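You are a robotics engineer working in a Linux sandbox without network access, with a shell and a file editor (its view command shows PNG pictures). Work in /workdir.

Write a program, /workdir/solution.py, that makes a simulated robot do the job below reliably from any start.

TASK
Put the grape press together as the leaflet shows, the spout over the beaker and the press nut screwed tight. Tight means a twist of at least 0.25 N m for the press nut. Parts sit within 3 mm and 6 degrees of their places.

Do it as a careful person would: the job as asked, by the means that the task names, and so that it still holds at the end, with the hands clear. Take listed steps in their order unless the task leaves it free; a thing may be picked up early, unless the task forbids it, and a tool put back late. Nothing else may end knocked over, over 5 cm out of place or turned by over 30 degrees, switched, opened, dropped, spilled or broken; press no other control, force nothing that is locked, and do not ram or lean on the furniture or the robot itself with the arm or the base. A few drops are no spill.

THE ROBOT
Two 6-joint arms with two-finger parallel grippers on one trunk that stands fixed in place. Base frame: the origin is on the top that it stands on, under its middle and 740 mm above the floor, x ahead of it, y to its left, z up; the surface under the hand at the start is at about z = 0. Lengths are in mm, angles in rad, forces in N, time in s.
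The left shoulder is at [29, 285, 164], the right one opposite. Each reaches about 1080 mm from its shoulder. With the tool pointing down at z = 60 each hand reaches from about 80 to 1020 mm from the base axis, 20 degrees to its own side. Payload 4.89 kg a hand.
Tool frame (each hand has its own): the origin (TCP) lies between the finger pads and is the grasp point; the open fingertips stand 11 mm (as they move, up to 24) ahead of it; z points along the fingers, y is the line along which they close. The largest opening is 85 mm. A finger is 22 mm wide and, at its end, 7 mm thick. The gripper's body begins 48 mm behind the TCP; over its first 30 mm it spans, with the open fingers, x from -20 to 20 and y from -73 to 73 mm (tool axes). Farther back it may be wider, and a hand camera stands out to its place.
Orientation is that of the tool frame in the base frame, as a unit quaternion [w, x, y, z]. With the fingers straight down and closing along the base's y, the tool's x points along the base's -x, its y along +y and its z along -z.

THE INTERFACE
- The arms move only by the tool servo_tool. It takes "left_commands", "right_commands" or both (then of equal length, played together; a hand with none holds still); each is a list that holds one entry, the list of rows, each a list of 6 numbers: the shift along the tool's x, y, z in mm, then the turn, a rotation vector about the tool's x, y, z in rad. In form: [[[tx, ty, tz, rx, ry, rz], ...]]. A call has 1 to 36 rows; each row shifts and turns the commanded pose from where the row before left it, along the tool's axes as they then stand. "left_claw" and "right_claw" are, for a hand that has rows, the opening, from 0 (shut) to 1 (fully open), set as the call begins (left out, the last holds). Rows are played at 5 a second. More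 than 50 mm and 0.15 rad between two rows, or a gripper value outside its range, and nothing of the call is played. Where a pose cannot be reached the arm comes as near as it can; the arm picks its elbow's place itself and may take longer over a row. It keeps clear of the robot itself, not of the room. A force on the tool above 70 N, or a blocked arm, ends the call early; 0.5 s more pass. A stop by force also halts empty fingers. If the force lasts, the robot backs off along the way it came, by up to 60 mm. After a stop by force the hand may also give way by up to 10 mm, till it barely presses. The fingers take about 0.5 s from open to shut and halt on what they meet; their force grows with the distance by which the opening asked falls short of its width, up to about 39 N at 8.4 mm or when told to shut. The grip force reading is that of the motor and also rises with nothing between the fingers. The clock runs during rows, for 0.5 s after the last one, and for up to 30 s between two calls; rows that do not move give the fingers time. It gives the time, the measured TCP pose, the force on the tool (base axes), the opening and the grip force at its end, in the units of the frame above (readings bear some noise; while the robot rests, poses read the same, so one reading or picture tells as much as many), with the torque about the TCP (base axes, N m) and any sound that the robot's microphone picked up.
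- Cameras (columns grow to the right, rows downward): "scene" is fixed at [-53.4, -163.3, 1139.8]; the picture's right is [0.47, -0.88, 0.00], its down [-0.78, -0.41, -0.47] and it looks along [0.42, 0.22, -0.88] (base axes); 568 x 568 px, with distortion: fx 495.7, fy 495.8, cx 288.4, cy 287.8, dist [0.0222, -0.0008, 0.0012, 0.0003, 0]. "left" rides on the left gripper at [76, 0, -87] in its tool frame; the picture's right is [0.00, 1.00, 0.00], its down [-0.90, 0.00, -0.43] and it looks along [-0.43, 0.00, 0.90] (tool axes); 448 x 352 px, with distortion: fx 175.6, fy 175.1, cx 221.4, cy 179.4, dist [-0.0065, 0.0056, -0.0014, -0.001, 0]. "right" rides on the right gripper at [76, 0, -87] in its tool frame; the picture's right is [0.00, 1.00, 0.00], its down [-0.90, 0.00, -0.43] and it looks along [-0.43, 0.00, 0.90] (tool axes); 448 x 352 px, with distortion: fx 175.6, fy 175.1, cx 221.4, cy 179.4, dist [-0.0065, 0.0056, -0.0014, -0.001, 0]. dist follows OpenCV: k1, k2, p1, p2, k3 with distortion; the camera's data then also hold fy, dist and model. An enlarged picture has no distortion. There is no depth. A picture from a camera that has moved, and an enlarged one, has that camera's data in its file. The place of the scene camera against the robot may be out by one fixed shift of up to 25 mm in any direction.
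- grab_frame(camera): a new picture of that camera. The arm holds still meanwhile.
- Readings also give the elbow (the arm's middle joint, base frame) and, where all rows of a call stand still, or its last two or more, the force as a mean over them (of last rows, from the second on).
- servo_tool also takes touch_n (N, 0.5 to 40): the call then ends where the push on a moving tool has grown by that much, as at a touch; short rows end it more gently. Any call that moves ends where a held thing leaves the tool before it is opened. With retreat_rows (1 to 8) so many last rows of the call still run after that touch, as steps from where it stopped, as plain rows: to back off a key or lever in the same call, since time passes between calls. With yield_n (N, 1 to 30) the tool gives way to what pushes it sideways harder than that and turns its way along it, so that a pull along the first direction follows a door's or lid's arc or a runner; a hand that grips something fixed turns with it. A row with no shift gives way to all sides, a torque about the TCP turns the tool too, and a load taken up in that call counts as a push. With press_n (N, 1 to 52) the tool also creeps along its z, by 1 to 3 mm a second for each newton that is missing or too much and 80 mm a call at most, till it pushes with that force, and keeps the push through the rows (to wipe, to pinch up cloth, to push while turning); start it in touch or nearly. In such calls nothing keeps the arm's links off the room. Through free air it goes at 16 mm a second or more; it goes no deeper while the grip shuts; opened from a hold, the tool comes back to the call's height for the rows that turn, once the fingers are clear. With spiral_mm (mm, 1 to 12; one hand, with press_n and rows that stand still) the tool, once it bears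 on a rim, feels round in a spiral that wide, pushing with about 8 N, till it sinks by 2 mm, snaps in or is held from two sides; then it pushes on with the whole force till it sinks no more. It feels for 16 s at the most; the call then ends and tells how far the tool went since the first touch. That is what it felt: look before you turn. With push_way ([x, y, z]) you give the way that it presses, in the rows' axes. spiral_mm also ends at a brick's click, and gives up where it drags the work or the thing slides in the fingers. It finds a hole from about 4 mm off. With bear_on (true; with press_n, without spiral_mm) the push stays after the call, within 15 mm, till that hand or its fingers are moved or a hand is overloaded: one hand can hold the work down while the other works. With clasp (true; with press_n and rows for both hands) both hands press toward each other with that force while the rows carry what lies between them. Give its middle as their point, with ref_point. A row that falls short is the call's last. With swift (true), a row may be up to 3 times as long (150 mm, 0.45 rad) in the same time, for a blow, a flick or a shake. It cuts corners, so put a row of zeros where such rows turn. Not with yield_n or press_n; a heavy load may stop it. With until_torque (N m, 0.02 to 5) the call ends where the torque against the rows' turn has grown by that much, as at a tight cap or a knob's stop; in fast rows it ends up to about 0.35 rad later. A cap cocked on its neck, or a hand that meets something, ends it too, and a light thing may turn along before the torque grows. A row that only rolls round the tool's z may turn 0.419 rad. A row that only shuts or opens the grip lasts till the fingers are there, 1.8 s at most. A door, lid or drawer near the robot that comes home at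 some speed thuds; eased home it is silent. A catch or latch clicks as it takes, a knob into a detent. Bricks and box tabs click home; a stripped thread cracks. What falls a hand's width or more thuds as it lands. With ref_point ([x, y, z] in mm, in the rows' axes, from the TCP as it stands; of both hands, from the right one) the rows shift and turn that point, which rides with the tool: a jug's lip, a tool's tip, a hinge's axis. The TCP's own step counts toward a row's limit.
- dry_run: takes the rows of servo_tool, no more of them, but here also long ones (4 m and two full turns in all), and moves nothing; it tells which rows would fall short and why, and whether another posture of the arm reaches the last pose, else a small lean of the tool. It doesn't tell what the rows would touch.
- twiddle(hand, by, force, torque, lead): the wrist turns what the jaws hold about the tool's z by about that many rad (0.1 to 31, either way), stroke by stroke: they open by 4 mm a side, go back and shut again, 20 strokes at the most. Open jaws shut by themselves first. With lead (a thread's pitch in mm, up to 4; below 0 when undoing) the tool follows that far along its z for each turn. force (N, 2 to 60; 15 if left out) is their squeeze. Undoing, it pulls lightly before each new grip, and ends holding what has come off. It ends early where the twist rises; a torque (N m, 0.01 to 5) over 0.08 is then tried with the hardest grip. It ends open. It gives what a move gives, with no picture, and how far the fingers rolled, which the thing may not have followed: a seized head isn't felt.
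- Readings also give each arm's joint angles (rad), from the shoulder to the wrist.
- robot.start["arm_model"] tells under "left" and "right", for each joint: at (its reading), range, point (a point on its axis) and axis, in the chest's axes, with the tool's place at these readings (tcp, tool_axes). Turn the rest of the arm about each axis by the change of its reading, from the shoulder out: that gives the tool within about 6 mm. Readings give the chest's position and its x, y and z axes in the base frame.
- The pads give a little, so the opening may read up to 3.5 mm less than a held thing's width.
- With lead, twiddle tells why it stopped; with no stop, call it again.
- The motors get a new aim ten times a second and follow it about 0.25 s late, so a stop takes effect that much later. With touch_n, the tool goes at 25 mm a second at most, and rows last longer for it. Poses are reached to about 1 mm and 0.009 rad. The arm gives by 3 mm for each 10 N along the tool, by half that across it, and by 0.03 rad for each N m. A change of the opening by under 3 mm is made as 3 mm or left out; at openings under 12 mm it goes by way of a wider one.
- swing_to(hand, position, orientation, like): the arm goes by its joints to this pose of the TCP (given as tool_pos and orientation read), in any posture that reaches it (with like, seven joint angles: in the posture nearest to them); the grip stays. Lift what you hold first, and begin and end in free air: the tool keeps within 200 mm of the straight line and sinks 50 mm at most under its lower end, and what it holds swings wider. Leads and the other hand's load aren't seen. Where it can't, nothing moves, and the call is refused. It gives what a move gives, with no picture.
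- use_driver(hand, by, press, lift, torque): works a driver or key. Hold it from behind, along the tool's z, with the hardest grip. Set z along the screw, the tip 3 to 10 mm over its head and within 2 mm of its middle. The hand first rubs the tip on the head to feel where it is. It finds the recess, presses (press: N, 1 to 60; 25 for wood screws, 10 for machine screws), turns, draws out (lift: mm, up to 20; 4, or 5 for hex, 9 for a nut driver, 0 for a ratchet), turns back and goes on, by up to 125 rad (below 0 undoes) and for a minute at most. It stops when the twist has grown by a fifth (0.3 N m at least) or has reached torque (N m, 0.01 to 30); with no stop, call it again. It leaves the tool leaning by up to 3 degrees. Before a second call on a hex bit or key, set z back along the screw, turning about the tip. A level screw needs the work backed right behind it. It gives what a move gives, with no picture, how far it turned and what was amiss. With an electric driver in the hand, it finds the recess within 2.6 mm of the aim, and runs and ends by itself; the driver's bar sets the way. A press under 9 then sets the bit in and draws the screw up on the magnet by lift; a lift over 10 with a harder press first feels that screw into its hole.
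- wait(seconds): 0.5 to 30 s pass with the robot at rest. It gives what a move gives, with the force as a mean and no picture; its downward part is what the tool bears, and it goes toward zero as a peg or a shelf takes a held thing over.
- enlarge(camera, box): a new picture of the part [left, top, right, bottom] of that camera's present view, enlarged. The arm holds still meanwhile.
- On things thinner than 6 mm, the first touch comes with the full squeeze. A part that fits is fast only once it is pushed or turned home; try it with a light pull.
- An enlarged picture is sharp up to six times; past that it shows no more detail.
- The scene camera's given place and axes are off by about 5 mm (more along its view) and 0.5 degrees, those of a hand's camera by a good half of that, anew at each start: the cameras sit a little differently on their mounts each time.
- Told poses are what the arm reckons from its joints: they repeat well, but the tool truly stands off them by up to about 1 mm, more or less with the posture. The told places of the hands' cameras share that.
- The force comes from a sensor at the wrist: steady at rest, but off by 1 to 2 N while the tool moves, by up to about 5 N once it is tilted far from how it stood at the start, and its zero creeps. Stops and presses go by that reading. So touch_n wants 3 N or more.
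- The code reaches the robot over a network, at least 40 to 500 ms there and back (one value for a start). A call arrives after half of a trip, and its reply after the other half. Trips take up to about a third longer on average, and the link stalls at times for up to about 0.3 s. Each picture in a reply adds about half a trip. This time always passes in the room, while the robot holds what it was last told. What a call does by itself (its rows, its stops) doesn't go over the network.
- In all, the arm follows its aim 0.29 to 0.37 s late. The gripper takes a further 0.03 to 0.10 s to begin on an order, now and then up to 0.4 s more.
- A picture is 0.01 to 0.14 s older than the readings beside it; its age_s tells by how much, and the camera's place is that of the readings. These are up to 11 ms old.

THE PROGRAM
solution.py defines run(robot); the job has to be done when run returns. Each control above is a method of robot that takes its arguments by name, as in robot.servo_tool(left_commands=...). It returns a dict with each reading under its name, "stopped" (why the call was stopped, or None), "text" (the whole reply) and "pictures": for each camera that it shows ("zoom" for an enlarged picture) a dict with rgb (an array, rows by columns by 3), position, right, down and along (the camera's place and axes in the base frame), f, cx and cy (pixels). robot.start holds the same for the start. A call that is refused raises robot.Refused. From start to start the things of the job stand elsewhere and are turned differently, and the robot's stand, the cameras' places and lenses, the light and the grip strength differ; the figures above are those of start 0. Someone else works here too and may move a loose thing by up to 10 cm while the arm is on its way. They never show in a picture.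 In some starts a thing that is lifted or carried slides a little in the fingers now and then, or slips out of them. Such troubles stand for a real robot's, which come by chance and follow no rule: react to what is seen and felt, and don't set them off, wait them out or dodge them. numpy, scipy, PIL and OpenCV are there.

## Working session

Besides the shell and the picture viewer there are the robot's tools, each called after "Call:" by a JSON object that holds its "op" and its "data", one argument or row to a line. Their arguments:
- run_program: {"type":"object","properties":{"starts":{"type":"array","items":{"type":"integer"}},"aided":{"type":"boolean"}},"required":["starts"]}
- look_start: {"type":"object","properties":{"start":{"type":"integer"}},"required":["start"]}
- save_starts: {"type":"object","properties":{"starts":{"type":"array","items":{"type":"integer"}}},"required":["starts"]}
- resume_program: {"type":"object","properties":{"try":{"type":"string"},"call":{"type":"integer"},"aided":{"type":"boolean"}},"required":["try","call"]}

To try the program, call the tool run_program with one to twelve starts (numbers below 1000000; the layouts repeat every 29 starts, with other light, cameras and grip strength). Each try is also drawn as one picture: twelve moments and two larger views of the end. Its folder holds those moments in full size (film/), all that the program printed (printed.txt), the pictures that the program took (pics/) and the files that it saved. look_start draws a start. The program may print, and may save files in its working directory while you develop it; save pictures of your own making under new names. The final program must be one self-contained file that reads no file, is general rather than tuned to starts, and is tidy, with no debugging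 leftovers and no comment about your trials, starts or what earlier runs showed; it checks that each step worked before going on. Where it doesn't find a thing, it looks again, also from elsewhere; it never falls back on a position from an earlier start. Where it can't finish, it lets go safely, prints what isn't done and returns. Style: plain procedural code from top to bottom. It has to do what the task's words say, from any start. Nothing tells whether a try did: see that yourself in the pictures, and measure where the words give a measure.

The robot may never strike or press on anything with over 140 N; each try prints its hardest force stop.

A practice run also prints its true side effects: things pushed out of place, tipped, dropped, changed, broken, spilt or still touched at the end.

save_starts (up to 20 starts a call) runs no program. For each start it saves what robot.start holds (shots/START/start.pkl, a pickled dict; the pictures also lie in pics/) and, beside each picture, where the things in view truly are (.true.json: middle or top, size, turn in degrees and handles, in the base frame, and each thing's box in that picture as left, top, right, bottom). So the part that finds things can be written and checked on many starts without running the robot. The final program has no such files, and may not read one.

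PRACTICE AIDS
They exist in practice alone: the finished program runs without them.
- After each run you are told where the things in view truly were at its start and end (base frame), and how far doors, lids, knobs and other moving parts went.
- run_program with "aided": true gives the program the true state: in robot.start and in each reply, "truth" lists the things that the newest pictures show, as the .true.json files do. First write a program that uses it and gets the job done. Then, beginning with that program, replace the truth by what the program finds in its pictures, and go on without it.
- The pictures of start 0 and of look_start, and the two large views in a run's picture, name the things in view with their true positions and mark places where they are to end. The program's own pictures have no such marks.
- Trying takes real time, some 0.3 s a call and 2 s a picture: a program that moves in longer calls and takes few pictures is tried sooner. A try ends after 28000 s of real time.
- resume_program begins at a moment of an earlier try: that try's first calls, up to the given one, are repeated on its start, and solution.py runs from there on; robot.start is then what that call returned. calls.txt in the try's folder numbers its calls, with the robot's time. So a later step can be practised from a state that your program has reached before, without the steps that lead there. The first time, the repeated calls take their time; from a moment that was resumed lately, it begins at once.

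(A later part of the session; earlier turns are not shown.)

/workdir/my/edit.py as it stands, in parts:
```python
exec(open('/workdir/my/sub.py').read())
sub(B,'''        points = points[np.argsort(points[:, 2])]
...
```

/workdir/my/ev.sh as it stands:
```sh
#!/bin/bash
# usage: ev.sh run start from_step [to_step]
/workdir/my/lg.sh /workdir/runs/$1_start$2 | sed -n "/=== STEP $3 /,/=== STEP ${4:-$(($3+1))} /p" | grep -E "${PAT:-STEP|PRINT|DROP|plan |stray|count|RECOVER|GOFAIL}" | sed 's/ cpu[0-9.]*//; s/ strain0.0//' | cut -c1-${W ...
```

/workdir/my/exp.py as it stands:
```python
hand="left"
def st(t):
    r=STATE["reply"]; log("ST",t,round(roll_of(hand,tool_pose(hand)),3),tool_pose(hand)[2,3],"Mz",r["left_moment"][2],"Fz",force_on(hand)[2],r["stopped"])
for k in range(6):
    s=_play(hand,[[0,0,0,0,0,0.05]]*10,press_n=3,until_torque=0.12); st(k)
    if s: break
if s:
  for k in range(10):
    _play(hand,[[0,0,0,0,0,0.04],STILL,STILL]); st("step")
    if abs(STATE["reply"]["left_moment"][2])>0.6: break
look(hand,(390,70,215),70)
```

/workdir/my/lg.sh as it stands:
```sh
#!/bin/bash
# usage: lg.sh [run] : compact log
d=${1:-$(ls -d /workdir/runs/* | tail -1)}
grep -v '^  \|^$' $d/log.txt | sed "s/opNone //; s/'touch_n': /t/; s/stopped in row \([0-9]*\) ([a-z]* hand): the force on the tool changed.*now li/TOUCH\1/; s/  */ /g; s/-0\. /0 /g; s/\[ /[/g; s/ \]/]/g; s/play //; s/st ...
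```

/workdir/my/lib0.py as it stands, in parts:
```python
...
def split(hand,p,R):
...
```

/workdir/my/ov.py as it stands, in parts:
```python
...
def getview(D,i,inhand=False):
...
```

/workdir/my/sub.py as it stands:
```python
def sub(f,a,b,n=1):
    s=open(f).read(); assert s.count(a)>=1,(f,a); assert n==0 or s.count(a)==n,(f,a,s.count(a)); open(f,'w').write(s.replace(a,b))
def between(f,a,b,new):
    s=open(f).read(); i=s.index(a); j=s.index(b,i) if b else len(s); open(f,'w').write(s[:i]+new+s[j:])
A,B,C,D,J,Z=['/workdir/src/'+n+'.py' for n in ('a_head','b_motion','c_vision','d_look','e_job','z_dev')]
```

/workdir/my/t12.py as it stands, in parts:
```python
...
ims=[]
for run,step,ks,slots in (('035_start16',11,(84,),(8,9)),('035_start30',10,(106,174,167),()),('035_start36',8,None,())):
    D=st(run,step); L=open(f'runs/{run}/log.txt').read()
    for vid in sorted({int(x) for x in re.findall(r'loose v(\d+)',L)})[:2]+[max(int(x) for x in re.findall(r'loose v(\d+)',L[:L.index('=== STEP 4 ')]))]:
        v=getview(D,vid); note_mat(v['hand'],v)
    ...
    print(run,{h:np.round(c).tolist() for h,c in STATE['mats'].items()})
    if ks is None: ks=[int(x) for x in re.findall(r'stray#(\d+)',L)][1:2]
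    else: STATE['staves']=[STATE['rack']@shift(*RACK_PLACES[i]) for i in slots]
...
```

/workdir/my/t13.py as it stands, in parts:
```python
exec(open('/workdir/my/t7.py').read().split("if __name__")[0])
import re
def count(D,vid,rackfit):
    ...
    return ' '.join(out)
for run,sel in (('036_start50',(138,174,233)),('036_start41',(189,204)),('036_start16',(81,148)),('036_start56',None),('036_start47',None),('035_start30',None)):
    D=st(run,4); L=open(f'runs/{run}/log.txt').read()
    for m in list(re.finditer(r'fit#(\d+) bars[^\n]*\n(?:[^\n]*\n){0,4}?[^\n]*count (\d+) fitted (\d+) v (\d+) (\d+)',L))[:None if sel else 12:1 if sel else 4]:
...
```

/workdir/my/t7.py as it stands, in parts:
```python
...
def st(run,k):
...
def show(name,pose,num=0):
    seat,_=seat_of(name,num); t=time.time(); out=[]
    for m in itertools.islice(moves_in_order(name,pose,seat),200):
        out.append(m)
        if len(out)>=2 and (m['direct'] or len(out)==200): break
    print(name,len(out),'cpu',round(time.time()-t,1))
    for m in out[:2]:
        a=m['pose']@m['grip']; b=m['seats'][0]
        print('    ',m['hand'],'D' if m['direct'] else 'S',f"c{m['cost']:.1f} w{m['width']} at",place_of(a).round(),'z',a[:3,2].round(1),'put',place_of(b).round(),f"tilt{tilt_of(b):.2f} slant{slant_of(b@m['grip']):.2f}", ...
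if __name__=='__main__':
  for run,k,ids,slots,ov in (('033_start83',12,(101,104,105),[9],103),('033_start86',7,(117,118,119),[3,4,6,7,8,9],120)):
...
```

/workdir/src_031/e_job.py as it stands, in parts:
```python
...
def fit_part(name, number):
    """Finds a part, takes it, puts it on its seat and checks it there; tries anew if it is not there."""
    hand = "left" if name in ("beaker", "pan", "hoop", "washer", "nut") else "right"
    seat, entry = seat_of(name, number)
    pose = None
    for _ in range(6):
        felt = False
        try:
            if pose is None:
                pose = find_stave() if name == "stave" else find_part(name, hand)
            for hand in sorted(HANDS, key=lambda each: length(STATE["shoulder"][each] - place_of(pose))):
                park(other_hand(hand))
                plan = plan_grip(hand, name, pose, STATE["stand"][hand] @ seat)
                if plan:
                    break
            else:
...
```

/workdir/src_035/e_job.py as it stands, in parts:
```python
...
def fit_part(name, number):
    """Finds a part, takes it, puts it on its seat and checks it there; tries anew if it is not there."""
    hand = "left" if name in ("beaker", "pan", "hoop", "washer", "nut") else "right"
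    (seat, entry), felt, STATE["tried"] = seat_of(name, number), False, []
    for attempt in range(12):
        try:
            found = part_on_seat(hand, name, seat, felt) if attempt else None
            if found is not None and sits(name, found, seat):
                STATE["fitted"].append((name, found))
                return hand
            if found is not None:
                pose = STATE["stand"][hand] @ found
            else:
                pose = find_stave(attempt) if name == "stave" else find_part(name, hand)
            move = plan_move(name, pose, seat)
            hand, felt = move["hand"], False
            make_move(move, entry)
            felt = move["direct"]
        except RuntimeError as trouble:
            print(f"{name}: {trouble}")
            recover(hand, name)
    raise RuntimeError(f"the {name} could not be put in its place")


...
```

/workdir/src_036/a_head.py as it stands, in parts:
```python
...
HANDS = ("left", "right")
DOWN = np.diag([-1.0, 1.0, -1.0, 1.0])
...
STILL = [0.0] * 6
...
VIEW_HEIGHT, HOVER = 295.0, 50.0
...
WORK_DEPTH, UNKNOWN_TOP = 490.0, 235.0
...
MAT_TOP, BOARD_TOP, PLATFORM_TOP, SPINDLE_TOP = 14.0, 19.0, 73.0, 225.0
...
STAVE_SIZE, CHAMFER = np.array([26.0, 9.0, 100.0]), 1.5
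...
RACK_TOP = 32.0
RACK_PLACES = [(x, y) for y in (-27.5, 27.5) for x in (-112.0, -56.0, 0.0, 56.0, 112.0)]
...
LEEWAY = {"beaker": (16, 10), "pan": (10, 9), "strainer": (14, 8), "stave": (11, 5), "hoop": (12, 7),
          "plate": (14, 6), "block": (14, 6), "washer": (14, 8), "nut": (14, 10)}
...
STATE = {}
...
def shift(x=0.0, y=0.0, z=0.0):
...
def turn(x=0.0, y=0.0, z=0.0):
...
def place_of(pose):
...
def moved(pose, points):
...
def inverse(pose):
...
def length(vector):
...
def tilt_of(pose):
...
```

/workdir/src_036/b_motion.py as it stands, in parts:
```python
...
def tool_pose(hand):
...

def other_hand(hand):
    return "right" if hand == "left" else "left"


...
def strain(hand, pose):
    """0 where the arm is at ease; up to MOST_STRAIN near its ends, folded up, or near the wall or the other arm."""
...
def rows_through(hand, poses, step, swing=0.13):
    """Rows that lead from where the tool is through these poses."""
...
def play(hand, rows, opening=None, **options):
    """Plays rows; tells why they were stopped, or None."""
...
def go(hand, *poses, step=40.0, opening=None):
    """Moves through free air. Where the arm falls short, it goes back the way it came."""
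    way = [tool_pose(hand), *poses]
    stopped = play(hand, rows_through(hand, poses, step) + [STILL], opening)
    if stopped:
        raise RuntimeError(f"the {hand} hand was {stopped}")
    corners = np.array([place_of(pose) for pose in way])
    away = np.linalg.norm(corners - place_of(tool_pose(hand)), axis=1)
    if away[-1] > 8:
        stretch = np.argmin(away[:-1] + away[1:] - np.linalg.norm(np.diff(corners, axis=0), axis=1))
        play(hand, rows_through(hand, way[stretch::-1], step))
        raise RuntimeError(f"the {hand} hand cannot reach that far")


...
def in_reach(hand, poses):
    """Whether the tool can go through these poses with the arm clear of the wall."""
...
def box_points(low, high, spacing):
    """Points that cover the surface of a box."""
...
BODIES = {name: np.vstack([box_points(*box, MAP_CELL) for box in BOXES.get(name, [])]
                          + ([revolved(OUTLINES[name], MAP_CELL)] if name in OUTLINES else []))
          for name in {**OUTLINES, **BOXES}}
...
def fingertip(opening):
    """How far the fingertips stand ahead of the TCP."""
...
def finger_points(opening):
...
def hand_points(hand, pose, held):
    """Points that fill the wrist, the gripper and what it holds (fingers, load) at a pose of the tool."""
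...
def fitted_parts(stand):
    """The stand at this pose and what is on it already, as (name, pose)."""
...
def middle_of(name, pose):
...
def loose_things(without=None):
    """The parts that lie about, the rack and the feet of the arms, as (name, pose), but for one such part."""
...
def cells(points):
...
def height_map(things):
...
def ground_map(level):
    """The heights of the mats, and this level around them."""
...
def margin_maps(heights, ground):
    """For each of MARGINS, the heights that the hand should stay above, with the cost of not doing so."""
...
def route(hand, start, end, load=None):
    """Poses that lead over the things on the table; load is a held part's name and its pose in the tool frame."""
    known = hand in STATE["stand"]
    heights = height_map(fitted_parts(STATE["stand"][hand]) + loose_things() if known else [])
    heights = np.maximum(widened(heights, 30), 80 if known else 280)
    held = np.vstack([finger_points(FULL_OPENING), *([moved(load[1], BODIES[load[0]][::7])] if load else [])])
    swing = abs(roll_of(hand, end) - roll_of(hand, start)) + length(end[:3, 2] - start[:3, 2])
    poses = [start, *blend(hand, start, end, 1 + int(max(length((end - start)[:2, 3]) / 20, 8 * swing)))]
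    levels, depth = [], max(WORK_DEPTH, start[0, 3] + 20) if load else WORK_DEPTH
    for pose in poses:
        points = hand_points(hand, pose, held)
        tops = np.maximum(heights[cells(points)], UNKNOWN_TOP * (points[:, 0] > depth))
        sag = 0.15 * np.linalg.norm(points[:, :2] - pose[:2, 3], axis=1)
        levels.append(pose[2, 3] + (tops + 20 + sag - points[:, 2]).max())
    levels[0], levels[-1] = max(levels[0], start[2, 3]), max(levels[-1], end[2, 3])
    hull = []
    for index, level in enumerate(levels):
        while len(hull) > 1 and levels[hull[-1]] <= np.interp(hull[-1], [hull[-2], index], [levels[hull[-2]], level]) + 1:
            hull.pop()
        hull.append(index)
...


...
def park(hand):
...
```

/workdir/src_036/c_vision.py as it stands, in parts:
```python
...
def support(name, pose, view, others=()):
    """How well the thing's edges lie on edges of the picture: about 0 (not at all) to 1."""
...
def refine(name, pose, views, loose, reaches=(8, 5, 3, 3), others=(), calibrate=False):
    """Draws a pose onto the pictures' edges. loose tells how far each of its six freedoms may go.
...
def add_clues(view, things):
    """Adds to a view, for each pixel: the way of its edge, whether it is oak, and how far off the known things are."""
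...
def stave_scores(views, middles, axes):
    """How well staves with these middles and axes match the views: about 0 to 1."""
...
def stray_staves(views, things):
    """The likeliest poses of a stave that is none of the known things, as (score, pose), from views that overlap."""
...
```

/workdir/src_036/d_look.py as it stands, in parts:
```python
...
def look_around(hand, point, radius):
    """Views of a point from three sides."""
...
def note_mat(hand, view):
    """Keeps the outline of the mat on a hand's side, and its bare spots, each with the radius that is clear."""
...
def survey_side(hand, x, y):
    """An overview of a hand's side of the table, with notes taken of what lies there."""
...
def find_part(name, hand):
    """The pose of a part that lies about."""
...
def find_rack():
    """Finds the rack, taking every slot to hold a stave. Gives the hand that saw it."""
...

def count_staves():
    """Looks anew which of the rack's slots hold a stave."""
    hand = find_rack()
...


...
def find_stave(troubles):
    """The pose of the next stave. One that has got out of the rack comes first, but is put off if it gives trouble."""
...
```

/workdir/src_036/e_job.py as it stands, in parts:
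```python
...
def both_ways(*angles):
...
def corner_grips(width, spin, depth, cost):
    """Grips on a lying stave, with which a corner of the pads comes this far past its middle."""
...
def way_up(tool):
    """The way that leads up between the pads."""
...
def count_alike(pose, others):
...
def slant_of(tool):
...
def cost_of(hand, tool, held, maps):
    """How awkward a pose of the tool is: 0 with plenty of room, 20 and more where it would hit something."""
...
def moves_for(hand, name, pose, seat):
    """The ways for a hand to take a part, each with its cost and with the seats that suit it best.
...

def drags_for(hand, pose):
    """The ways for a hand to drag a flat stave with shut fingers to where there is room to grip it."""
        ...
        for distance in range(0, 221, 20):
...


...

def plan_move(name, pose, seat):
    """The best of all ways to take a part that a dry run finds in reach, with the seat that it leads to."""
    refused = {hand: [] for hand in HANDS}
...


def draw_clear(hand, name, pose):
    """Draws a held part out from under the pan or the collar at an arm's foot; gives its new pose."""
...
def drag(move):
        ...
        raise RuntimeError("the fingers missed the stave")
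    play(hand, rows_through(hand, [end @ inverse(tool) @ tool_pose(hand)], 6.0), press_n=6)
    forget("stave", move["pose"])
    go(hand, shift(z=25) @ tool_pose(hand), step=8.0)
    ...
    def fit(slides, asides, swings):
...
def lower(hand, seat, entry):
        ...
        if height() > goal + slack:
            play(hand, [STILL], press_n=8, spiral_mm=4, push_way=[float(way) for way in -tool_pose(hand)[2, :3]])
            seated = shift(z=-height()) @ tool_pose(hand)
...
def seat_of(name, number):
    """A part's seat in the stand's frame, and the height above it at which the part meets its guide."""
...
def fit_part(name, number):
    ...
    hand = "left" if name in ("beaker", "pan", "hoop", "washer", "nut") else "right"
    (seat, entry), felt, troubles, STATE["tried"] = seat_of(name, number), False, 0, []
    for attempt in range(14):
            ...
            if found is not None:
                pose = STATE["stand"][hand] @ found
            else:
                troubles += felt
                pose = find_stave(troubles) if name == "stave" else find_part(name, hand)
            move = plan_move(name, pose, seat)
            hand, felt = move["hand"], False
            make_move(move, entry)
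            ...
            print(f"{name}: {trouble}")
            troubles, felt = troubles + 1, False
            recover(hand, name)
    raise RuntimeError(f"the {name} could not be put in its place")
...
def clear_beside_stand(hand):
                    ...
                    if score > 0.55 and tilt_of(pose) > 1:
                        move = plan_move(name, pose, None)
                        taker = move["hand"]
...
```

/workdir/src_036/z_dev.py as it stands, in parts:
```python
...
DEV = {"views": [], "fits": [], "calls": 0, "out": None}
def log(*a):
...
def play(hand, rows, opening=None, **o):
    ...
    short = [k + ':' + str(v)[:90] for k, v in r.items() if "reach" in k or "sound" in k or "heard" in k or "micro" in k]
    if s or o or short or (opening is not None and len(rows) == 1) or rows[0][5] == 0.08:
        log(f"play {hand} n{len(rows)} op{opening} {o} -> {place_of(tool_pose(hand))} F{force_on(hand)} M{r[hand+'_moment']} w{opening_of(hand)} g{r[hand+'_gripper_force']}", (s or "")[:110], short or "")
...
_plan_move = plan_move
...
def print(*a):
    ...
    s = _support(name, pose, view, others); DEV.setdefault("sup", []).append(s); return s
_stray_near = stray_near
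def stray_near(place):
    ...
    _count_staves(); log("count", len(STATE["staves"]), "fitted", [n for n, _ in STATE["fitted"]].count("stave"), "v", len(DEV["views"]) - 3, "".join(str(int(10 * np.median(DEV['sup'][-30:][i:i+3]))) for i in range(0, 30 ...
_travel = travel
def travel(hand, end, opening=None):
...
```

```bash
cd /workdir && python3 - <<'E'
exec(open('my/sub.py').read())
between(D,'def count_staves():','','''def staves_missing():
    fitted = [name for name, _ in STATE["fitted"]].count("stave")
    return fitted + len(STATE["staves"]) + len(STATE["strays"]) < len(RACK_PLACES)


def stave_in_slot(views, slot):
    """The pose of the stave that stands or leans in a slot of the rack, or None."""
    leans = itertools.product(np.arange(-0.14, 0.15, 0.014), np.arange(-0.09, 0.1, 0.03), (-1, 0, 1))
    guesses = np.array([slot @ shift(0, aside, 9) @ turn(x, y) @ shift(z=41) for x, y, aside in leans])
    scores, bars = stave_scores(views, guesses[:, :3, 3], guesses[:, :3, :3]), [("bars", STATE["rack"])]
    pose = refine("stave", guesses[np.argmax(scores)] @ shift(z=-50), views, (0.9, 0.9, 0.3, 0.01, 0.01, 0.005), (4, 3, 3), bars)
    return pose if scores.max() > 0.12 and np.median([support("stave", pose, view, bars) for view in views]) > 0.5 else None


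def resting_poses(pose):
    """The poses near that of a level stave in which it lies flat or on its edge on something level."""
    (x, y, z), level = middle_of("stave", pose), turn(z=np.arctan2(pose[1, 2], pose[0, 2])) @ turn(y=np.pi / 2)
    return [shift(x, y, ground + half) @ level @ turn(z=roll) @ shift(z=-STAVE_SIZE[2] / 2)
            for ground in (0.0, MAT_TOP, BOARD_TOP, RACK_TOP) for half, roll in zip(STAVE_SIZE / 2, (0, np.pi / 2))
            if abs(pose[2, 2]) < 0.1 and abs(ground + half - z) < 12]


def nearer_hand(place):
    return "left" if place[1] > 150 else "right"


def note_stray(middle):
    """Looks closely for a stave about this point that is not known yet. Keeps its pose, and tells whether there is one."""
    hand = nearer_hand(middle)
    views, things = look_around(hand, middle, 80), fitted_parts(STATE["stand"][hand]) + loose_things()
    others = [thing for thing in things if thing[0] in ("stand", "pan", "stave", "bars")]
    score, pose = stray_staves(views, things)[0]
    fits = [(0.0, refine("stave", pose, views, (2, 2, 2, 0.03, 0.03, 0.03), (4, 3, 3), others))]
    fits += [(0.06, refine("stave", rest, views, (2, 2, 0.3, 0.004, 0.004, 0.03), (6, 4, 3), others)) for rest in resting_poses(pose)]
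    fits = [([bonus + support("stave", pose, view, others) for view in views], pose) for bonus, pose in fits]
    supports, pose = max(fits, key=lambda fit: sum(fit[0]))
    found = score > 0.35 and np.median(supports) > 0.5
    STATE["strays"] += [pose] * int(found)
    return found


def note_strays(views):
    """Searches wide views for the staves that are missing."""
    while staves_missing():
        likely = stray_staves(views, fitted_parts(STATE["stand"][views[0]["hand"]]) + loose_things())
        if not any(score > 0.25 and note_stray(middle_of("stave", rough)) for score, rough in likely):
            break


def take_stock():
    """Looks anew where the staves are that are not fitted yet: in the rack, or wherever they have fallen."""
    views = look_around(find_rack(), moved(STATE["rack"], (0, 0, 60)), 170)
    for view in views:
        add_clues(view, [("bars", STATE["rack"])])
    STATE["staves"] = [pose for slot in STATE["staves"] if (pose := stave_in_slot(views, slot)) is not None]
    earlier, STATE["strays"] = STATE["strays"], []
    if staves_missing():
        survey_side("right", 370, 330)
    for pose in earlier:
        if staves_missing():
            note_stray(middle_of("stave", pose))
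    note_strays(views)
    near = [STATE["released"][:2], STATE["stand"]["right"][:2, 3]]
    far = sorted(itertools.product((260, 450, 600), range(-500, 401, 180)), key=lambda place: length(place - near[0]))
    for index, place in enumerate(near + far):
        if staves_missing() and (index < len(near) or not STATE["staves"] + STATE["strays"]):
            try:
                note_strays(look_around(nearer_hand(place), (*place, 50), 170))
            except RuntimeError as trouble:
                print(f"stave: {trouble}")


def find_staves(in_doubt):
    """The poses of the staves that may be taken next. Any that has fallen into the press has to come out first."""
    if in_doubt or not STATE["staves"]:
        take_stock()
    if not STATE["staves"] + STATE["strays"]:
        raise RuntimeError("a stave that is missing from the rack was not found")
    middles = [moved(inverse(STATE["stand"]["right"]), middle_of("stave", pose)) for pose in STATE["strays"]]
    on_press = [pose for pose, middle in zip(STATE["strays"], middles) if length(middle[:2]) < 100 and middle[2] > PLATFORM_TOP]
    return on_press or STATE["staves"] + STATE["strays"]
''')
between(J,'def drags_for(','def draw_clear(','''def pressing_poses(point, heading):
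    """Poses of the tool, upright and leaning, in which the shut fingertips bear on a point from above."""
    poses, tips = [], box_points((-11, -7, fingertip(0)), (11, 7, fingertip(0)), 30)
    for spin, lean in itertools.product(heading + np.arange(4) * np.pi / 2, ((0, 0), (0.4, 0), (-0.4, 0), (0, 0.4), (0, -0.4))):
        pose = turn(z=spin) @ turn(*lean) @ DOWN
        corners = moved(pose, tips)
        poses.append(shift(*point - corners[corners[:, 2] < corners[:, 2].min() + 0.1].mean(0)) @ pose)
    return poses


def drags_for(hand, pose):
    """The ways for a hand to drag a flat stave with shut fingers to where there is room to grip it."""
    level = moved(pose, BODIES["stave"])[:, 2].min()
    heights = height_map(fitted_parts(STATE["stand"][hand]) + loose_things(("stave", pose)))
    low = height_map([thing for thing in loose_things(("stave", pose)) + [("board", STATE["stand"][hand])]])
    low = np.maximum(low, np.where(ground_map(0.0) > level + 5, MAT_TOP, -100.0).astype(np.float32))
    maps, heading = margin_maps(np.maximum(heights, low), level), np.arctan2(pose[1, 2], pose[0, 2])
    tools = [tool for z in (25, 50, 75) for tool in pressing_poses(moved(pose, (0, 0, z)) + [0, 0, STAVE_SIZE[1] / 2], heading)]
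    grips_after = [end @ way["grip"] for way in corner_grips(26, 90, 3, 0.0)[:6]
                   for end in (np.eye(4), shift(z=STAVE_SIZE[2]) @ turn(x=np.pi))]
    core, shut, moves = BODIES["stave"] * [0.6, 1, 0.94] + [0, 0, 3], finger_points(0), []
    for angle in heading + np.arange(8) * np.pi / 4:
        efforts = np.zeros(len(tools))
        for distance in range(0, 221, 20):
            away = shift(distance * np.cos(angle), distance * np.sin(angle))
            if distance and low[cells(moved(away @ pose, core))].max() > level + 5:
                break
            efforts = [max(effort, cost_of(hand, away @ tool, shut, maps)) if effort < 20 else effort
                       for effort, tool in zip(efforts, tools)]
            after = min(cost_of(taker, away @ pose @ grip, finger_points(37), maps) for taker in HANDS for grip in grips_after)
            for effort, tool in zip(efforts, tools):
                if distance and max(effort, after) < 20:
                    cost = 12 + effort + after + slant_of(tool) + distance / 100 + length(place_of(tool) - STATE["shoulder"][hand]) / 300
                    moves.append({"cost": cost, "hand": hand, "name": "stave", "pose": pose, "grip": inverse(pose) @ tool,
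                                  "width": 0, "direct": False, "seats": [away @ pose]})
    return moves


def moves_in_order(name, poses, seat):
    """Yields the ways to take a part that lies in one of these poses, the best first.

    Stopgaps are only worked out where no easy way serves.
    """
    awkward = []
    for pose in [] if seat is None else poses:
        moves = sorted([move for hand in HANDS for move in moves_for(hand, name, pose, seat)], key=lambda move: move["cost"])
        yield from [move for move in moves if move["cost"] < 8]
        awkward += [move for move in moves if move["cost"] >= 8]
    if name == "stave" and awkward:
        poses = [pose for pose in poses if abs(pose[2, 2]) < 0.98]
    for pose, hand in itertools.product(poses, HANDS):
        awkward += moves_for(hand, name, pose, None)
        if name == "stave" and abs(pose[2, 1]) > 0.93:
            awkward += drags_for(hand, pose)
    yield from sorted(awkward, key=lambda move: move["cost"])


def plan_move(name, poses, seat):
    """The best of all ways to take a part that a dry run finds in reach, with the seat that it leads to."""
    refused = {hand: [] for hand in HANDS}
    for move in moves_in_order(name, poses, seat):
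        hand, grip, tool = move["hand"], move["grip"], move["pose"] @ move["grip"]
        if len(refused[hand]) < 60 and not count_alike(tool, refused[hand]):
            park(other_hand(hand))
            way = route(hand, tool_pose(hand), shift(*HOVER * way_up(tool)) @ tool)
            way += [shift(-5, y, -3) @ tool for y in (-5, 5)]
            for end in move["seats"] if in_reach(hand, way) else []:
                put, room = end @ grip, 18 if name == "stave" else 6
                about = [shift(x, y, 35) @ put for x, y in ((-room, room), (room, 0), (-room, -room))]
                if in_reach(hand, way + route(hand, tool, put, (name, inverse(grip))) + about):
                    STATE["tried"] += [tool, put]
                    return {**move, "seat": end}
            refused[hand].append(tool)
    raise RuntimeError("neither hand can take it")


''')
sub(J,'''    low = height_map([thing for thing in loose_things(("stave", pose)) + [("board", STATE["stand"][hand])]])
''','''    low = height_map(loose_things(("stave", pose)) + [("footing", STATE["stand"][hand])])
''')
sub(J,'''    play(hand, rows_through(hand, [end @ inverse(tool) @ tool_pose(hand)], 6.0), press_n=6)
''','''    play(hand, rows_through(hand, [end @ inverse(tool) @ tool_pose(hand)], 6.0), press_n=6, push_way=way_down(hand))
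''')
sub(J,'push_way=[float(way) for way in -tool_pose(hand)[2, :3]])','push_way=way_down(hand))')
sub(J,'''                pose = STATE["stand"][hand] @ found
            else:
                troubles += felt
                pose = find_stave(troubles) if name == "stave" else find_part(name, hand)
            move = plan_move(name, pose, seat)
''','''                poses = [STATE["stand"][hand] @ found]
            else:
                poses = find_staves(attempt > 0) if name == "stave" else [find_part(name, hand)]
            move = plan_move(name, poses, seat)
''')
sub(J,'(seat, entry), felt, troubles, STATE["tried"] = seat_of(name, number), False, 0, []','(seat, entry), felt, STATE["tried"] = seat_of(name, number), False, []')
sub(J,'            troubles, felt = troubles + 1, False\n','            felt = False\n')
sub(J,'move = plan_move(name, pose, None)','move = plan_move(name, [pose], None)')
sub(B,'''def other_hand(hand):''','''def way_down(hand):
    """The way straight down, in the tool's axes."""
    return [float(part) for part in -tool_pose(hand)[2, :3]]


def other_hand(hand):''')
sub(B,'''    """Moves through free air. Where the arm falls short, it goes back the way it came."""
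    way = [tool_pose(hand), *poses]
    stopped = play(hand, rows_through(hand, poses, step) + [STILL], opening)
''','''    """Moves through free air, and warily on a way down among things. Where the arm falls short, it goes back."""
    way = [tool_pose(hand), *poses]
    wary = len(poses) == 1 and poses[0][2, 3] < min(way[0][2, 3] - 5, VIEW_HEIGHT - 10)
    stopped = play(hand, rows_through(hand, poses, step) + [STILL], opening, **({"touch_n": 10.0} if wary else {}))
''')
sub(B,'80 if known else 280','100 if known else 280')
sub(Z,'def plan_move(name, pose, seat):\n    c = DEV["calls"]; t = time.process_time(); m = _plan_move(name, pose, seat)','def plan_move(name, poses, seat):\n    c = DEV["calls"]; t = time.process_time(); m = _plan_move(name, poses, seat)')
between(Z,'_stray_near = stray_near','_travel = travel','''_note_stray = note_stray
def note_stray(middle):
    ok = _note_stray(middle); p = STATE["strays"][-1] if ok else None
    log("stray_near", middle.round(), None if p is None else f"{middle_of('stave', p)} tilt{np.degrees(tilt_of(p)):.0f} wide{p[2,0]:.2f}", "".join(str(int(10 * s)) + " " * (i % 3 == 2) for i, s in enumerate(DEV["sup"][-12:]))); return ok
_take_stock = take_stock
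def take_stock():
    v = len(DEV["views"]); _take_stock(); log("count", len(STATE["staves"]), "strays", len(STATE["strays"]), "fitted", [n for n, _ in STATE["fitted"]].count("stave"), "v", v)
''')
sub(Z,'if s or o or short or','if s or (o and o != {"touch_n": 10.0}) or short or')
E
grep -n "legs\|\"stand\": \[" src/a_head.py
```

```text
60:    "stand": [(0, 67), (60, 67), (60, 73), (6, 73), (6, 221), (4, 225), (0, 225)],
96:    "stand": [((-176, -95, 0), (95, 95, BOARD_TOP)), ((-91, -20, 94), (-85, 20, 94))],
```

```bash
cd /workdir && python3 - <<'E'
exec(open('my/sub.py').read())
between(J,'def drags_for(','def moves_in_order(','''def drags_for(hand, pose):
    """The ways for a hand to drag a flat stave with shut fingers to where there is room to grip it."""
    def overlap(away):
        core = moved(away @ pose, BODIES["stave"] * [0.6, 1, 0.94] + [0, 0, 3])
        return np.mean(heights[cells(core)] > level + 5)

    level = middle_of("stave", pose)[2] - STAVE_SIZE[1] / 2
    heights = height_map(fitted_parts(STATE["stand"][hand]) + loose_things(("stave", pose)))
    heights = np.maximum(heights, np.where(ground_map(0.0) > level + 5, MAT_TOP, -100.0).astype(np.float32))
    maps, heading = margin_maps(heights, level), np.arctan2(pose[1, 2], pose[0, 2])
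    tools = [tool for z in (25, 50, 75) for tool in pressing_poses(moved(pose, (0, 0, z)) + [0, 0, STAVE_SIZE[1] / 2], heading)]
    grips_after = [end @ way["grip"] for way in corner_grips(26, 90, 3, 0.0)[:6]
                   for end in (np.eye(4), shift(z=STAVE_SIZE[2]) @ turn(x=np.pi))]
    shut, apart_wide, moves = finger_points(0), finger_points(STAVE_SIZE[0] + LEEWAY["stave"][0]), []
    for angle in heading + np.arange(8) * np.pi / 4:
        efforts = np.zeros(len(tools))
        for distance in range(0, 221, 20):
            away = shift(distance * np.cos(angle), distance * np.sin(angle))
            if overlap(away) > overlap(np.eye(4)) + 0.01:
                break
            efforts = [max(effort, cost_of(hand, away @ tool, shut, maps)) if effort < 20 else effort
                       for effort, tool in zip(efforts, tools)]
            after = min(cost_of(taker, away @ pose @ grip, apart_wide, maps) for taker in HANDS for grip in grips_after)
            for effort, tool in zip(efforts, tools):
                if distance and max(effort, after) < 20:
                    cost = 12 + effort + after + slant_of(tool) + distance / 100
                    moves.append({"cost": cost + length(place_of(tool) - STATE["shoulder"][hand]) / 300, "hand": hand,
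                                  "name": "stave", "pose": pose, "grip": inverse(pose) @ tool, "width": 0, "direct": False,
                                  "seats": [away @ pose]})
    return moves


''')
E
python3 build.py final
cat > my/t14.py <<'E'
exec(open('/workdir/my/t7.py').read().split("if __name__")[0])
import re
def top(pose,n=3):
    t=time.time(); M=list(itertools.islice(moves_in_order('stave',[pose],seat_of('stave',8)[0]),30000)); print('  moves',len(M),'cpu',round(time.time()-t,1),'mid',middle_of('stave',pose).round())
    for m in M[:n]:
        a=m['pose']@m['grip']; b=m['seats'][0]
        print('    ',m['hand'],f"c{m['cost']:.1f} w{m['width']} at",place_of(a).round(),'z',a[:3,2].round(1),'put',middle_of('stave',b).round())
def flat(x,y,z,deg): return shift(x,y,z)@turn(z=np.radians(deg))@turn(y=np.pi/2)@turn(z=np.pi/2)@shift(z=-50)
def prep(run,step):
    D=st(run,step); L=open(f'runs/{run}/log.txt').read()
    for vid in sorted({int(x) for x in re.findall(r'loose v(\d+)',L)})[:2]+[max(int(x) for x in re.findall(r'loose v(\d+)',L[:L.index('=== STEP 4 ')]))]:
        v=getview(D,vid); note_mat(v['hand'],v)
    STATE['staves']=[]; return D,L
if __name__=='__main__':
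  D,L=prep('036_start30',12); k=int(re.findall(r'stray#(\d+)',L)[-1]); p=D['fits'][k]['pose']; top(p); print([ (round(abs(r[2,1])),middle_of('stave',r).round()) for r in resting_poses(p)])
  D,L=prep('036_start50',12); top(flat(467.5,-163,18.5,90))
  D,L=prep('035_start16',11); top(D['fits'][84]['pose'])
  # close views with resting hypotheses
  D,L=prep('036_start50',12); STATE['staves']=[]
  for m in list(re.finditer(r'stray#(\d+) v\[(\d+), (\d+), (\d+)\][^\n]*\n[^\n]*stray_near',L))[-9::2]:
    F=D['fits'][int(m[1])]; STATE['mount']=dict(F['mount']); views=[getview(D,i) for i in F['views']]; others=F['others']; pose=F['pose']
    fits = [(0.0, refine("stave", pose, views, (2, 2, 2, 0.03, 0.03, 0.03), (4, 3, 3), others))]
    fits += [(0.06, refine("stave", rest, views, (2, 2, 0.3, 0.004, 0.004, 0.03), (6, 4, 3), others)) for rest in resting_poses(pose)]
    print(' | '.join(f"{np.mean([b+support('stave',p,v,others) for v in views]):.2f} z{middle_of('stave',p)[2]:.0f} w{abs(p[2,0]):.1f}" for b,p in fits))
E
python3 my/t14.py
```

```text
  moves 0 cpu 1.2 mid [456.   3.  23.]
[(0, array([456.,   3.,  13.])), (0, array([456.,   3.,  27.])), (1, array([456.,   3.,  18.])), (0, array([456.,   3.,  32.])), (1, array([456.,   3.,  24.]))]
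  moves 83 cpu 1.3 mid [ 468. -163.   18.]
     right c21.7 w0 at [ 468. -188.   47.] z [-0.  0. -1.] put [ 467. -383.   18.]
     right c21.8 w0 at [ 468. -163.   47.] z [-0.  0. -1.] put [ 467. -383.   18.]
     right c21.8 w0 at [ 468. -138.   47.] z [-0.  0. -1.] put [ 467. -383.   18.]
  moves 748 cpu 1.5 mid [478. -42.   6.]
     right c20.8 w0 at [503. -42.  34.] z [ 0. -0. -1.] put [578. -41.   6.]
     right c21.0 w0 at [503. -42.  34.] z [ 0. -0. -1.] put [698. -39.   6.]
     right c21.0 w0 at [503. -42.  34.] z [ 0. -0. -1.] put [598. -40.   6.]
0.61 z19 w0.2 | 0.39 z13 w1.0 | 0.36 z27 w1.0 | 0.72 z18 w0.0 | 0.58 z23 w0.0
0.58 z21 w0.4 | 0.44 z13 w1.0 | 0.34 z27 w1.0 | 0.65 z19 w0.0 | 0.37 z32 w1.0 | 0.68 z23 w0.0
0.62 z20 w0.4 | 0.38 z13 w1.0 | 0.38 z27 w1.0 | 0.66 z18 w0.0 | 0.63 z23 w0.0
0.63 z21 w0.1 | 0.40 z13 w1.0 | 0.35 z27 w1.0 | 0.63 z19 w0.0 | 0.35 z32 w1.0 | 0.63 z23 w0.0
0.48 z28 w0.7 | 0.38 z27 w1.0 | 0.68 z18 w0.0 | 0.33 z32 w1.0 | 0.56 z23 w0.0 | 0.33 z36 w0.0
```

```bash
cd /workdir && python3 - <<'E'
exec(open('my/sub.py').read())
between(D,'def resting_poses(','def nearer_hand(','''def resting_poses(pose):
    """The poses in which a nearly level stave lies flat or on its edge on the table, a mat, the board or the rack."""
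    under = cells(moved(pose, [(0, 0, z) for z in range(10, 91, 5)]))
    ground = max(ground_map(0.0)[under].max(), height_map([("bars", STATE["rack"])])[under].max(),
                 min(height_map([("stand", STATE["stand"]["right"])])[under].max(), BOARD_TOP))
    level = shift(*middle_of("stave", pose)[:2], ground) @ turn(z=np.arctan2(pose[1, 2], pose[0, 2])) @ turn(y=np.pi / 2)
    return [shift(z=half) @ level @ turn(z=roll) @ shift(z=-STAVE_SIZE[2] / 2)
            for half, roll in zip(STAVE_SIZE / 2, (0, np.pi / 2)) if abs(pose[2, 2]) < 0.1]


''')
E
cat > my/t15.py <<'E'
exec(open('/workdir/my/t14.py').read().split("if __name__")[0])
D,L=prep('036_start30',12); k=int(re.findall(r'stray#(\d+)',L)[-1]); p=D['fits'][k]['pose']; print(p[2,:3]); R=resting_poses(p); print([middle_of('stave',r) for r in R]); pose=R[1]
hand='right'; level=19
heights = height_map(fitted_parts(STATE["stand"][hand]) + loose_things(("stave", pose))); maps=margin_maps(heights,level); heading=np.arctan2(pose[1, 2], pose[0, 2])
tools = [tool for z in (25, 50, 75) for tool in pressing_poses(moved(pose, (0, 0, z)) + [0, 0, STAVE_SIZE[1] / 2], heading)]
print(np.array([cost_of(hand,t,finger_points(0),maps) for t in tools]).reshape(3,-1).round())
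print(np.degrees(heading),[np.linalg.norm((moved(pose,(0,0,z))-place_of(STATE['stand'][hand]))[:2]).round() for z in (0,25,50,75,100)])
top(pose)
E
python3 my/t15.py
```

```text
Traceback (most recent call last):
  File "/workdir/my/t15.py", line 1, in <module>
    exec(open('/workdir/my/t14.py').read().split("if __name__")[0])
    ~~~~^^^^^^^^^^^^^^^^^^^^^^^^^^^^^^^^^^^^^^^^^^^^^^^^^^^^^^^^^^^
  File "<string>", line 1
    exec(open('/workdir/my/t7.py').read().split("
                                                ^
SyntaxError: unterminated string literal (detected at line 1)
```

```bash
cd /workdir && sed -i '1s/.*/exec(open("\/workdir\/my\/t14.py").read().rsplit("if __name__",1)[0])/' my/t15.py && python3 my/t15.py
```

```text
[ 0.05 -1.    0.03]
[array([456.18,   2.64,  32.  ]), array([456.18,   2.64,  23.5 ])]
[[24. 25. 24. 25. 24. 24. 25. 24. 24. 25. 20. 20. 29. 20. 20. 24. 24. 25. 24. 24.]
 [24. 25. 24. 25. 24. 25. 26. 24. 24. 25. 20. 20. 29. 20. 20. 24. 24. 26. 25. 24.]
 [24. 25. 24. 26. 24. 25. 26. 24. 24. 26. 20. 20. 30. 20. 20. 25. 24. 26. 25. 24.]]
37.10311194396133 [np.float64(101.0), np.float64(94.0), np.float64(94.0), np.float64(100.0), np.float64(112.0)]
  moves 0 cpu 1.1 mid [456.   3.  24.]
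```

```bash
cd /workdir && cat >> my/t15.py <<'E'
for t in tools[20:30]:
    P=hand_points(hand,t,finger_points(0)); h=maps[0][0][cells(P)]; bad=P[:,2]<h
    print(t[:3,2].round(1),t[:3,0].round(1),round(strain(hand,t),1),bad.sum(),moved(inverse(t),P[bad]).mean(0).round() if bad.any() else '',h[bad].max() if bad.any() else '')
print([(n,place_of(p).round()) for n,p in loose_things()])
E
python3 my/t15.py | tail -11
```

```text
[ 0.  0. -1.] [-0.8 -0.6  0. ] 0.0 61 [  4.  36. -55.] 177.88295
[-0.2  0.3 -0.9] [-0.8 -0.6  0. ] 0.0 26 [  6.  40. -23.] 177.39424
[ 0.2 -0.3 -0.9] [-0.8 -0.6  0. ] 0.0 232 [  1.  26. -48.] 223.09404
[-0.3 -0.2 -0.9] [-0.7 -0.6  0.4] 0.0 52 [ -4.  44. -46.] 177.88295
[ 0.3  0.2 -0.9] [-0.7 -0.6 -0.4] 0.0 55 [  4.  34. -48.] 177.39856
[ 0.  0. -1.] [ 0.6 -0.8  0. ] 0.0 65 [-30.   6. -62.] 177.39818
[-0.3 -0.2 -0.9] [ 0.6 -0.8  0. ] 0.0 26 [-30.  13. -48.] 177.88309
[ 0.3  0.2 -0.9] [ 0.6 -0.8  0. ] 0.0 74 [-32.   1. -60.] 177.39864
[ 0.2 -0.3 -0.9] [ 0.6 -0.7  0.4] 0.0 141 [-18.   7. -55.] 223.09404
[-0.2  0.3 -0.9] [ 0.6 -0.7 -0.4] 0.0 27 [-10.   1.  19.] 96.17239
[('block', array([ 248., -291.,   20.])), ('block', array([ 236., -179.,   20.])), ('washer', array([243., 302.,  20.])), ('plate', array([ 386., -307.,   20.])), ('hoop', array([205., 464.,  20.])), ('nut', array([259., 224.,  20.])), ('collar', array([ 60., 420.,   0.])), ('collar', array([  60., -420.,    0.])), ('bars', array([ 493., -204.,   14.]))]
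```

```bash
cd /workdir && python3 - <<'E'
exec(open('my/sub.py').read())
sub(J,'''    for spin, lean in itertools.product(heading + np.arange(4) * np.pi / 2, ((0, 0), (0.4, 0), (-0.4, 0), (0, 0.4), (0, -0.4))):
''','''    leans = [(0.0, 0.0), *[each for lean in both_ways(0.3, 0.6) for each in ((lean, 0.0), (0.0, lean))]]
    for spin, lean in itertools.product(heading + np.arange(4) * np.pi / 2, leans):
''')
sub(J,'''    tools = [tool for z in (25, 50, 75) for tool in pressing_poses(moved(pose, (0, 0, z)) + [0, 0, STAVE_SIZE[1] / 2], heading)]
''','''    points = moved(pose, [(x, 0, z) for x in (0, -7, 7) for z in (25, 50, 75)]) + [0, 0, STAVE_SIZE[1] / 2]
    tools = [tool for point in points for tool in pressing_poses(point, heading)]
''')
sub(J,'''                    cost = 12 + effort + after + slant_of(tool) + distance / 100
''','''                    cost = 12 + effort + after + slant_of(tool) + distance / 100 + abs(moved(inverse(pose), place_of(tool))[0]) / 20
''')
sub(J,'''            if overlap(away) > overlap(np.eye(4)) + 0.01:
''','''            if overlap(away) > overlap(np.eye(4)) + 0.01 or middle_of("stave", away @ pose)[0] > WORK_DEPTH + 130:
''')
E
sed -i '/^for t in tools\[20/,$d; /^print(np.array/d' my/t15.py; python3 my/t15.py | tail -4; python3 my/t14.py | sed -n 2,12p
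```

```text
  moves 1318 cpu 5.3 mid [456.   3.  24.]
     right c21.9 w0 at [434. -23.  52.] z [ 0.5  0.3 -0.8] put [408. -34.  24.]
     right c22.0 w0 at [434. -23.  52.] z [ 0.5  0.3 -0.8] put [392. -46.  24.]
     right c22.4 w0 at [445. -24.  52.] z [-0.3  0.5 -0.8] put [408. -34.  24.]
     right c22.8 w0 at [478.  15.  55.] z [-0.2  0.2 -1. ] put [555. -11.  23.]
     right c22.9 w0 at [434. -23.  51.] z [ 0.5  0.3 -0.8] put [408. -34.  23.]
     right c23.0 w0 at [478.  15.  55.] z [-0.2  0.2 -1. ] put [575. -14.  23.]
[(0, array([456.,   3.,  32.])), (1, array([456.,   3.,  24.]))]
  moves 175 cpu 3.5 mid [ 468. -163.   18.]
     right c21.7 w0 at [ 468. -188.   47.] z [-0.  0. -1.] put [ 467. -383.   18.]
     right c21.8 w0 at [ 468. -163.   47.] z [-0.  0. -1.] put [ 467. -383.   18.]
     right c21.8 w0 at [ 468. -138.   47.] z [-0.  0. -1.] put [ 467. -383.   18.]
  moves 1344 cpu 3.6 mid [478. -42.   6.]
     right c20.5 w0 at [507. -42.  37.] z [ 0.3  0.  -1. ] put [578. -41.   6.]
     right c20.7 w0 at [507. -42.  37.] z [ 0.3  0.  -1. ] put [598. -40.   6.]
```

```bash
cd /workdir && cat build.py && grep -n "STEP 12\|PRINT\|DROP" runs/036_start50/log.txt | sed -n '/STEP 12/,+4p' | cut -c1-120; grep "STEP 12\|PRINT\|DROP" runs/036_start30/log.txt | sed -n '/STEP 12/,+4p' | cut -c1-120;  grep "STEP 11\|PRINT\|DROP" runs/035_start16/log.txt | sed -n '/STEP 11/,+4p' | cut -c1-120
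```

```text
# usage: build.py final | dev [last] [run_dir step]
import sys,glob,pickle,re
a=sys.argv[1:]
s=''.join(open(f).read().rstrip()+'\n\n\n' for f in sorted(glob.glob('/workdir/src/[a-y]_*.py'))).rstrip()+'\n'
if a[0] in('dev','exp'):
    exp=open('/workdir/my/exp.py').read() if a[0]=='exp' else None
    s+=open('/workdir/src/z_dev.py').read()
    s+=f"\nLAST={a[1] if len(a)>1 else 99}\n"
    if len(a)>2:
        st=pickle.load(open(f'{a[2]}/state_{a[3]}.pkl','rb'))
        import numpy as np
        st['lens']={h:{**st['lens'][h],'rgb':np.zeros((352,448,0))} for h in ('left','right')}
        s+=f"RESUME=({a[3]},{pickle.dumps(st)!r})\n"
        print(re.search(r'\[(\d+) t\d+\] === STEP '+a[3]+' ',open(a[2]+'/log.txt').read())[0])
    else: s+="RESUME=None\n"
    import os
    s+=f"EXP={exp!r}\nDROPS={os.environ.get('DROPS','{}')}\nSEED={os.environ.get('SEED',0)}\n"
open('/workdir/solution.py','w').write(s)
compile(s,'solution.py','exec')
344:[863 t1330] === STEP 12 stave 8
359:[949 t1454] PRINT stave: neither hand can take it
373:[997 t1525] PRINT stave: the fingers missed the stave
386:[1046 t1595] PRINT stave: neither hand can take it
398:[1095 t1665] PRINT stave: neither hand can take it
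[1009 t1494] === STEP 12 stave 8
[1021 t1512] DROP stave row 5 of 22 [451.  -79.4 283.3]
[1022 t1513] PRINT stave: dropped for a test
[1135 t1652] PRINT stave: neither hand can take it
[1175 t1706] PRINT stave: neither hand can take it
[447 t616] === STEP 11 stave 7
[459 t634] DROP stave row 11 of 26 [425.8 -72.8 317.9]
[460 t635] PRINT stave: dropped for a test
[509 t697] PRINT stave: the fingers met something beside the stave
[559 t760] PRINT stave: the fingers missed the stave
```

```bash
cd /workdir && echo "STATE['staves']=[]" > my/exp.py && python3 build.py exp 14 runs/036_start50 12
```

```text
[863 t1330] === STEP 12 
```

Call:
{"op": "resume_program", "data": {
  "try": "036_start50",
  "call": 949
}}

```text
start 50: the program ran to its end; ended at 2275 s after 462 calls; force stops 0; side effects: none; picture: runs/037_start50/film.png
truly, at the start (base frame, mm): press stand middle [367.0, 74.0, 112.0], turned -94.0 degrees; juice pan middle [423.0, 414.0, 27.0], turned 2.0 degrees; top hoop middle [250.0, 434.0, 23.0], turned -88.0 degrees; enamel beaker middle [466.0, 234.0, 38.0], turned -122.0 degrees; thrust washer middle [236.0, 319.0, 25.0], turned -88.0 degrees; stave middle [440.0, -98.0, 64.0], turned -90.0 degrees; stave middle [440.0, -154.0, 64.0], turned -90.0 degrees; stave middle [440.0, -210.0, 64.0], turned -90.0 degrees; stave middle [440.0, -266.0, 64.0], turned -90.0 degrees; stave middle [440.0, -322.0, 64.0], turned -90.0 degrees; stave middle [495.0, -98.0, 64.0], turned -90.0 degrees; stave middle [495.0, -154.0, 64.0], turned -90.0 degrees; stave middle [495.0, -210.0, 64.0], turned -90.0 degrees; stave middle [495.0, -266.0, 64.0], turned -90.0 degrees; stave middle [495.0, -322.0, 64.0], turned -90.0 degrees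; strainer disc middle [345.0, -125.0, 23.0], turned -90.0 degrees
truly, at the end (base frame, mm): press stand middle [367.0, 74.0, 112.0], turned -94.0 degrees; juice pan middle [392.0, 71.0, 87.0], turned -93.0 degrees; top hoop middle [250.0, 434.0, 23.0], turned -88.0 degrees; enamel beaker middle [281.0, 80.0, 39.0], turned -126.0 degrees; thrust washer middle [236.0, 319.0, 25.0], turned -88.0 degrees; stave middle [426.0, 119.0, 129.0], turned 159.0 degrees; stave middle [394.0, 121.0, 129.0], turned -165.0 degrees; stave middle [451.0, 99.0, 129.0], turned -58.0 degrees; stave middle [459.0, 68.0, 129.0], turned 87.0 degrees; stave middle [448.0, 38.0, 129.0], turned -130.0 degrees; stave middle [421.0, 20.0, 129.0], turned -165.0 degrees; stave middle [367.0, 104.0, 129.0], turned -130.0 degrees; stave middle [388.0, 22.0, 129.0], turned 158.0 degrees; stave middle [363.0, 42.0, 129.0], turned -57.0 degrees; stave middle [355.0, 74.0, 129.0], turned 87.0 degrees; strainer disc middle [407.0, 71.0, 92.0], turned -26.0 degrees
```

```bash
cd /workdir && PAT='STEP|PRINT|plan |stray_near|count|GOFAIL|press_n|end;' W=200 my/ev.sh 037 50 12 15 | sed 's/^\[[0-9]* t[0-9]*\] //'
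```

```text
=== STEP 12 stave 8
stray_near [469. -164. 18.] [468.9 -163.7 19.1] tilt90 wide-0.00 233 475 113 465 
stray_near [422. -26. 31.] None 465 214 114 110 
stray_near [480. -276. 42.] None 110 205 202 022 
stray_near [395. -27. 24.] None 205 202 022 344 
stray_near [562. 289. 5.] None 202 022 344 140 
stray_near [581. 186. 2.] None 022 344 140 214 
stray_near [573. 203. -17.] None 344 140 214 531 
stray_near [565. 164. 53.] None 140 214 531 324 
stray_near [572. 167. 4.] None 214 531 324 314 
stray_near [558. 163. 74.] None 531 324 314 333 
count 0 strays 1 fitted 8 v 0
plan right stave STOPGAP w0 tilt1.6 c21.9 dry3 at[462. -188.8 48.7] z[0.3 0. -1.] roll1.8 put[466.8 -408.8 48.7] z[0.3 0. -1.] roll1.2
right n37 {'press_n': 6, 'push_way': [-0.0008507018290089541, -0.292471288813271, 0.956273925988941]} -> [466.1 -406.9 28.3] F[-2.5 0.3 -0.9] w0.0 g25.4 
stray_near [474. -384. 19.] None 999 999 547 700 
stray_near [467. -234. 26.] [467.9 -233. 18.9] tilt90 wide0.00 700 565 321 676 
count 1 strays 1 fitted 8 v 44
plan right stave c1.7 dry2 at[428. -154.1 125.7] z[0.1 0 -1.] roll-1.2 put[394.5 119.4 191.4] z[0. 0 -1.] roll0.6
=== STEP 13 stave 9
stray_near [468. -233. 19.] None 449 999 999 473 
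stray_near [467. -234. 25.] [468. -233.9 19.2] tilt90 wide0.00 473 354 312 467 
count 0 strays 1 fitted 9 v 61
plan right stave STOPGAP w0 tilt1.6 c21.0 dry2 at[468.7 -258.9 47.8] z[0 0 -1.] roll1.6 put[473. -418.8 47.8] z[0 0 -1.] roll1.2
right n27 {'press_n': 6, 'push_way': [0.0028281640335139444, 4.4002552148024584e-05, 0.9999959997679864]} -> [473.6 -418.3 24.5] F[-1.3 0.1 -0.3] w0.0 g26.0 
stray_near [472. -394. 19.] None 449 999 999 413 
stray_near [468. -262. 22.] None 999 999 413 543 
stray_near [461. -254. 55.] [467.8 -260.7 18.3] tilt90 wide-0.00 543 677 041 677 
count 0 strays 1 fitted 9 v 75
plan right stave STOPGAP w0 tilt1.6 c24.1 dry4 at[462.5 -235.9 48.8] z[0.6 0. -0.8] roll0.1 strain0.3 put[465.2 -315.8 48.8] z[0.6 0. -0.8] roll-0.1
right n14 {'press_n': 6, 'push_way': [0.5655265384330753, 0.0024241309030687648, 0.8247265352329027]} -> [464.7 -314.7 49.] F[-3.3 4.5 5.8] w0.0 g24.9 
stray_near [470. -341. 18.] [469.3 -320.5 18.6] tilt90 wide0.00 999 646 303 647 
count 0 strays 1 fitted 9 v 92
plan right stave STOPGAP w26 tilt1.6 c16.5 dry2 at[469.3 -361.5 39.5] z[0 0. -1.] roll1.4 put[363.5 -237. 39.5] z[0. 0. -1.] roll0.2
stray_near [323. -237. 19.] [323.5 -237.4 18.8] tilt90 wide0.00 999 777 110 777 
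count 0 strays 1 fitted 9 v 104
plan right stave STOPGAP w26 tilt0.0 c9.9 dry2 at[322.3 -237.4 41.9] z[-0.5 0. -0.8] roll0.1 put[300.3 -128.5 62.7] z[0.7 -0.4 -0.5] roll1.6
stray_near [320. -140. 64.] [321.7 -142.2 65.1] tilt0 wide-0.00 449 999 999 788 
count 0 strays 1 fitted 9 v 116
plan right stave c1.3 dry2 at[321.3 -141.9 128.1] z[0. 0 -1.] roll-0.6 put[367.2 102.2 191.4] z[0. 0 -1.] roll-0.0
end; real 1015 s
```

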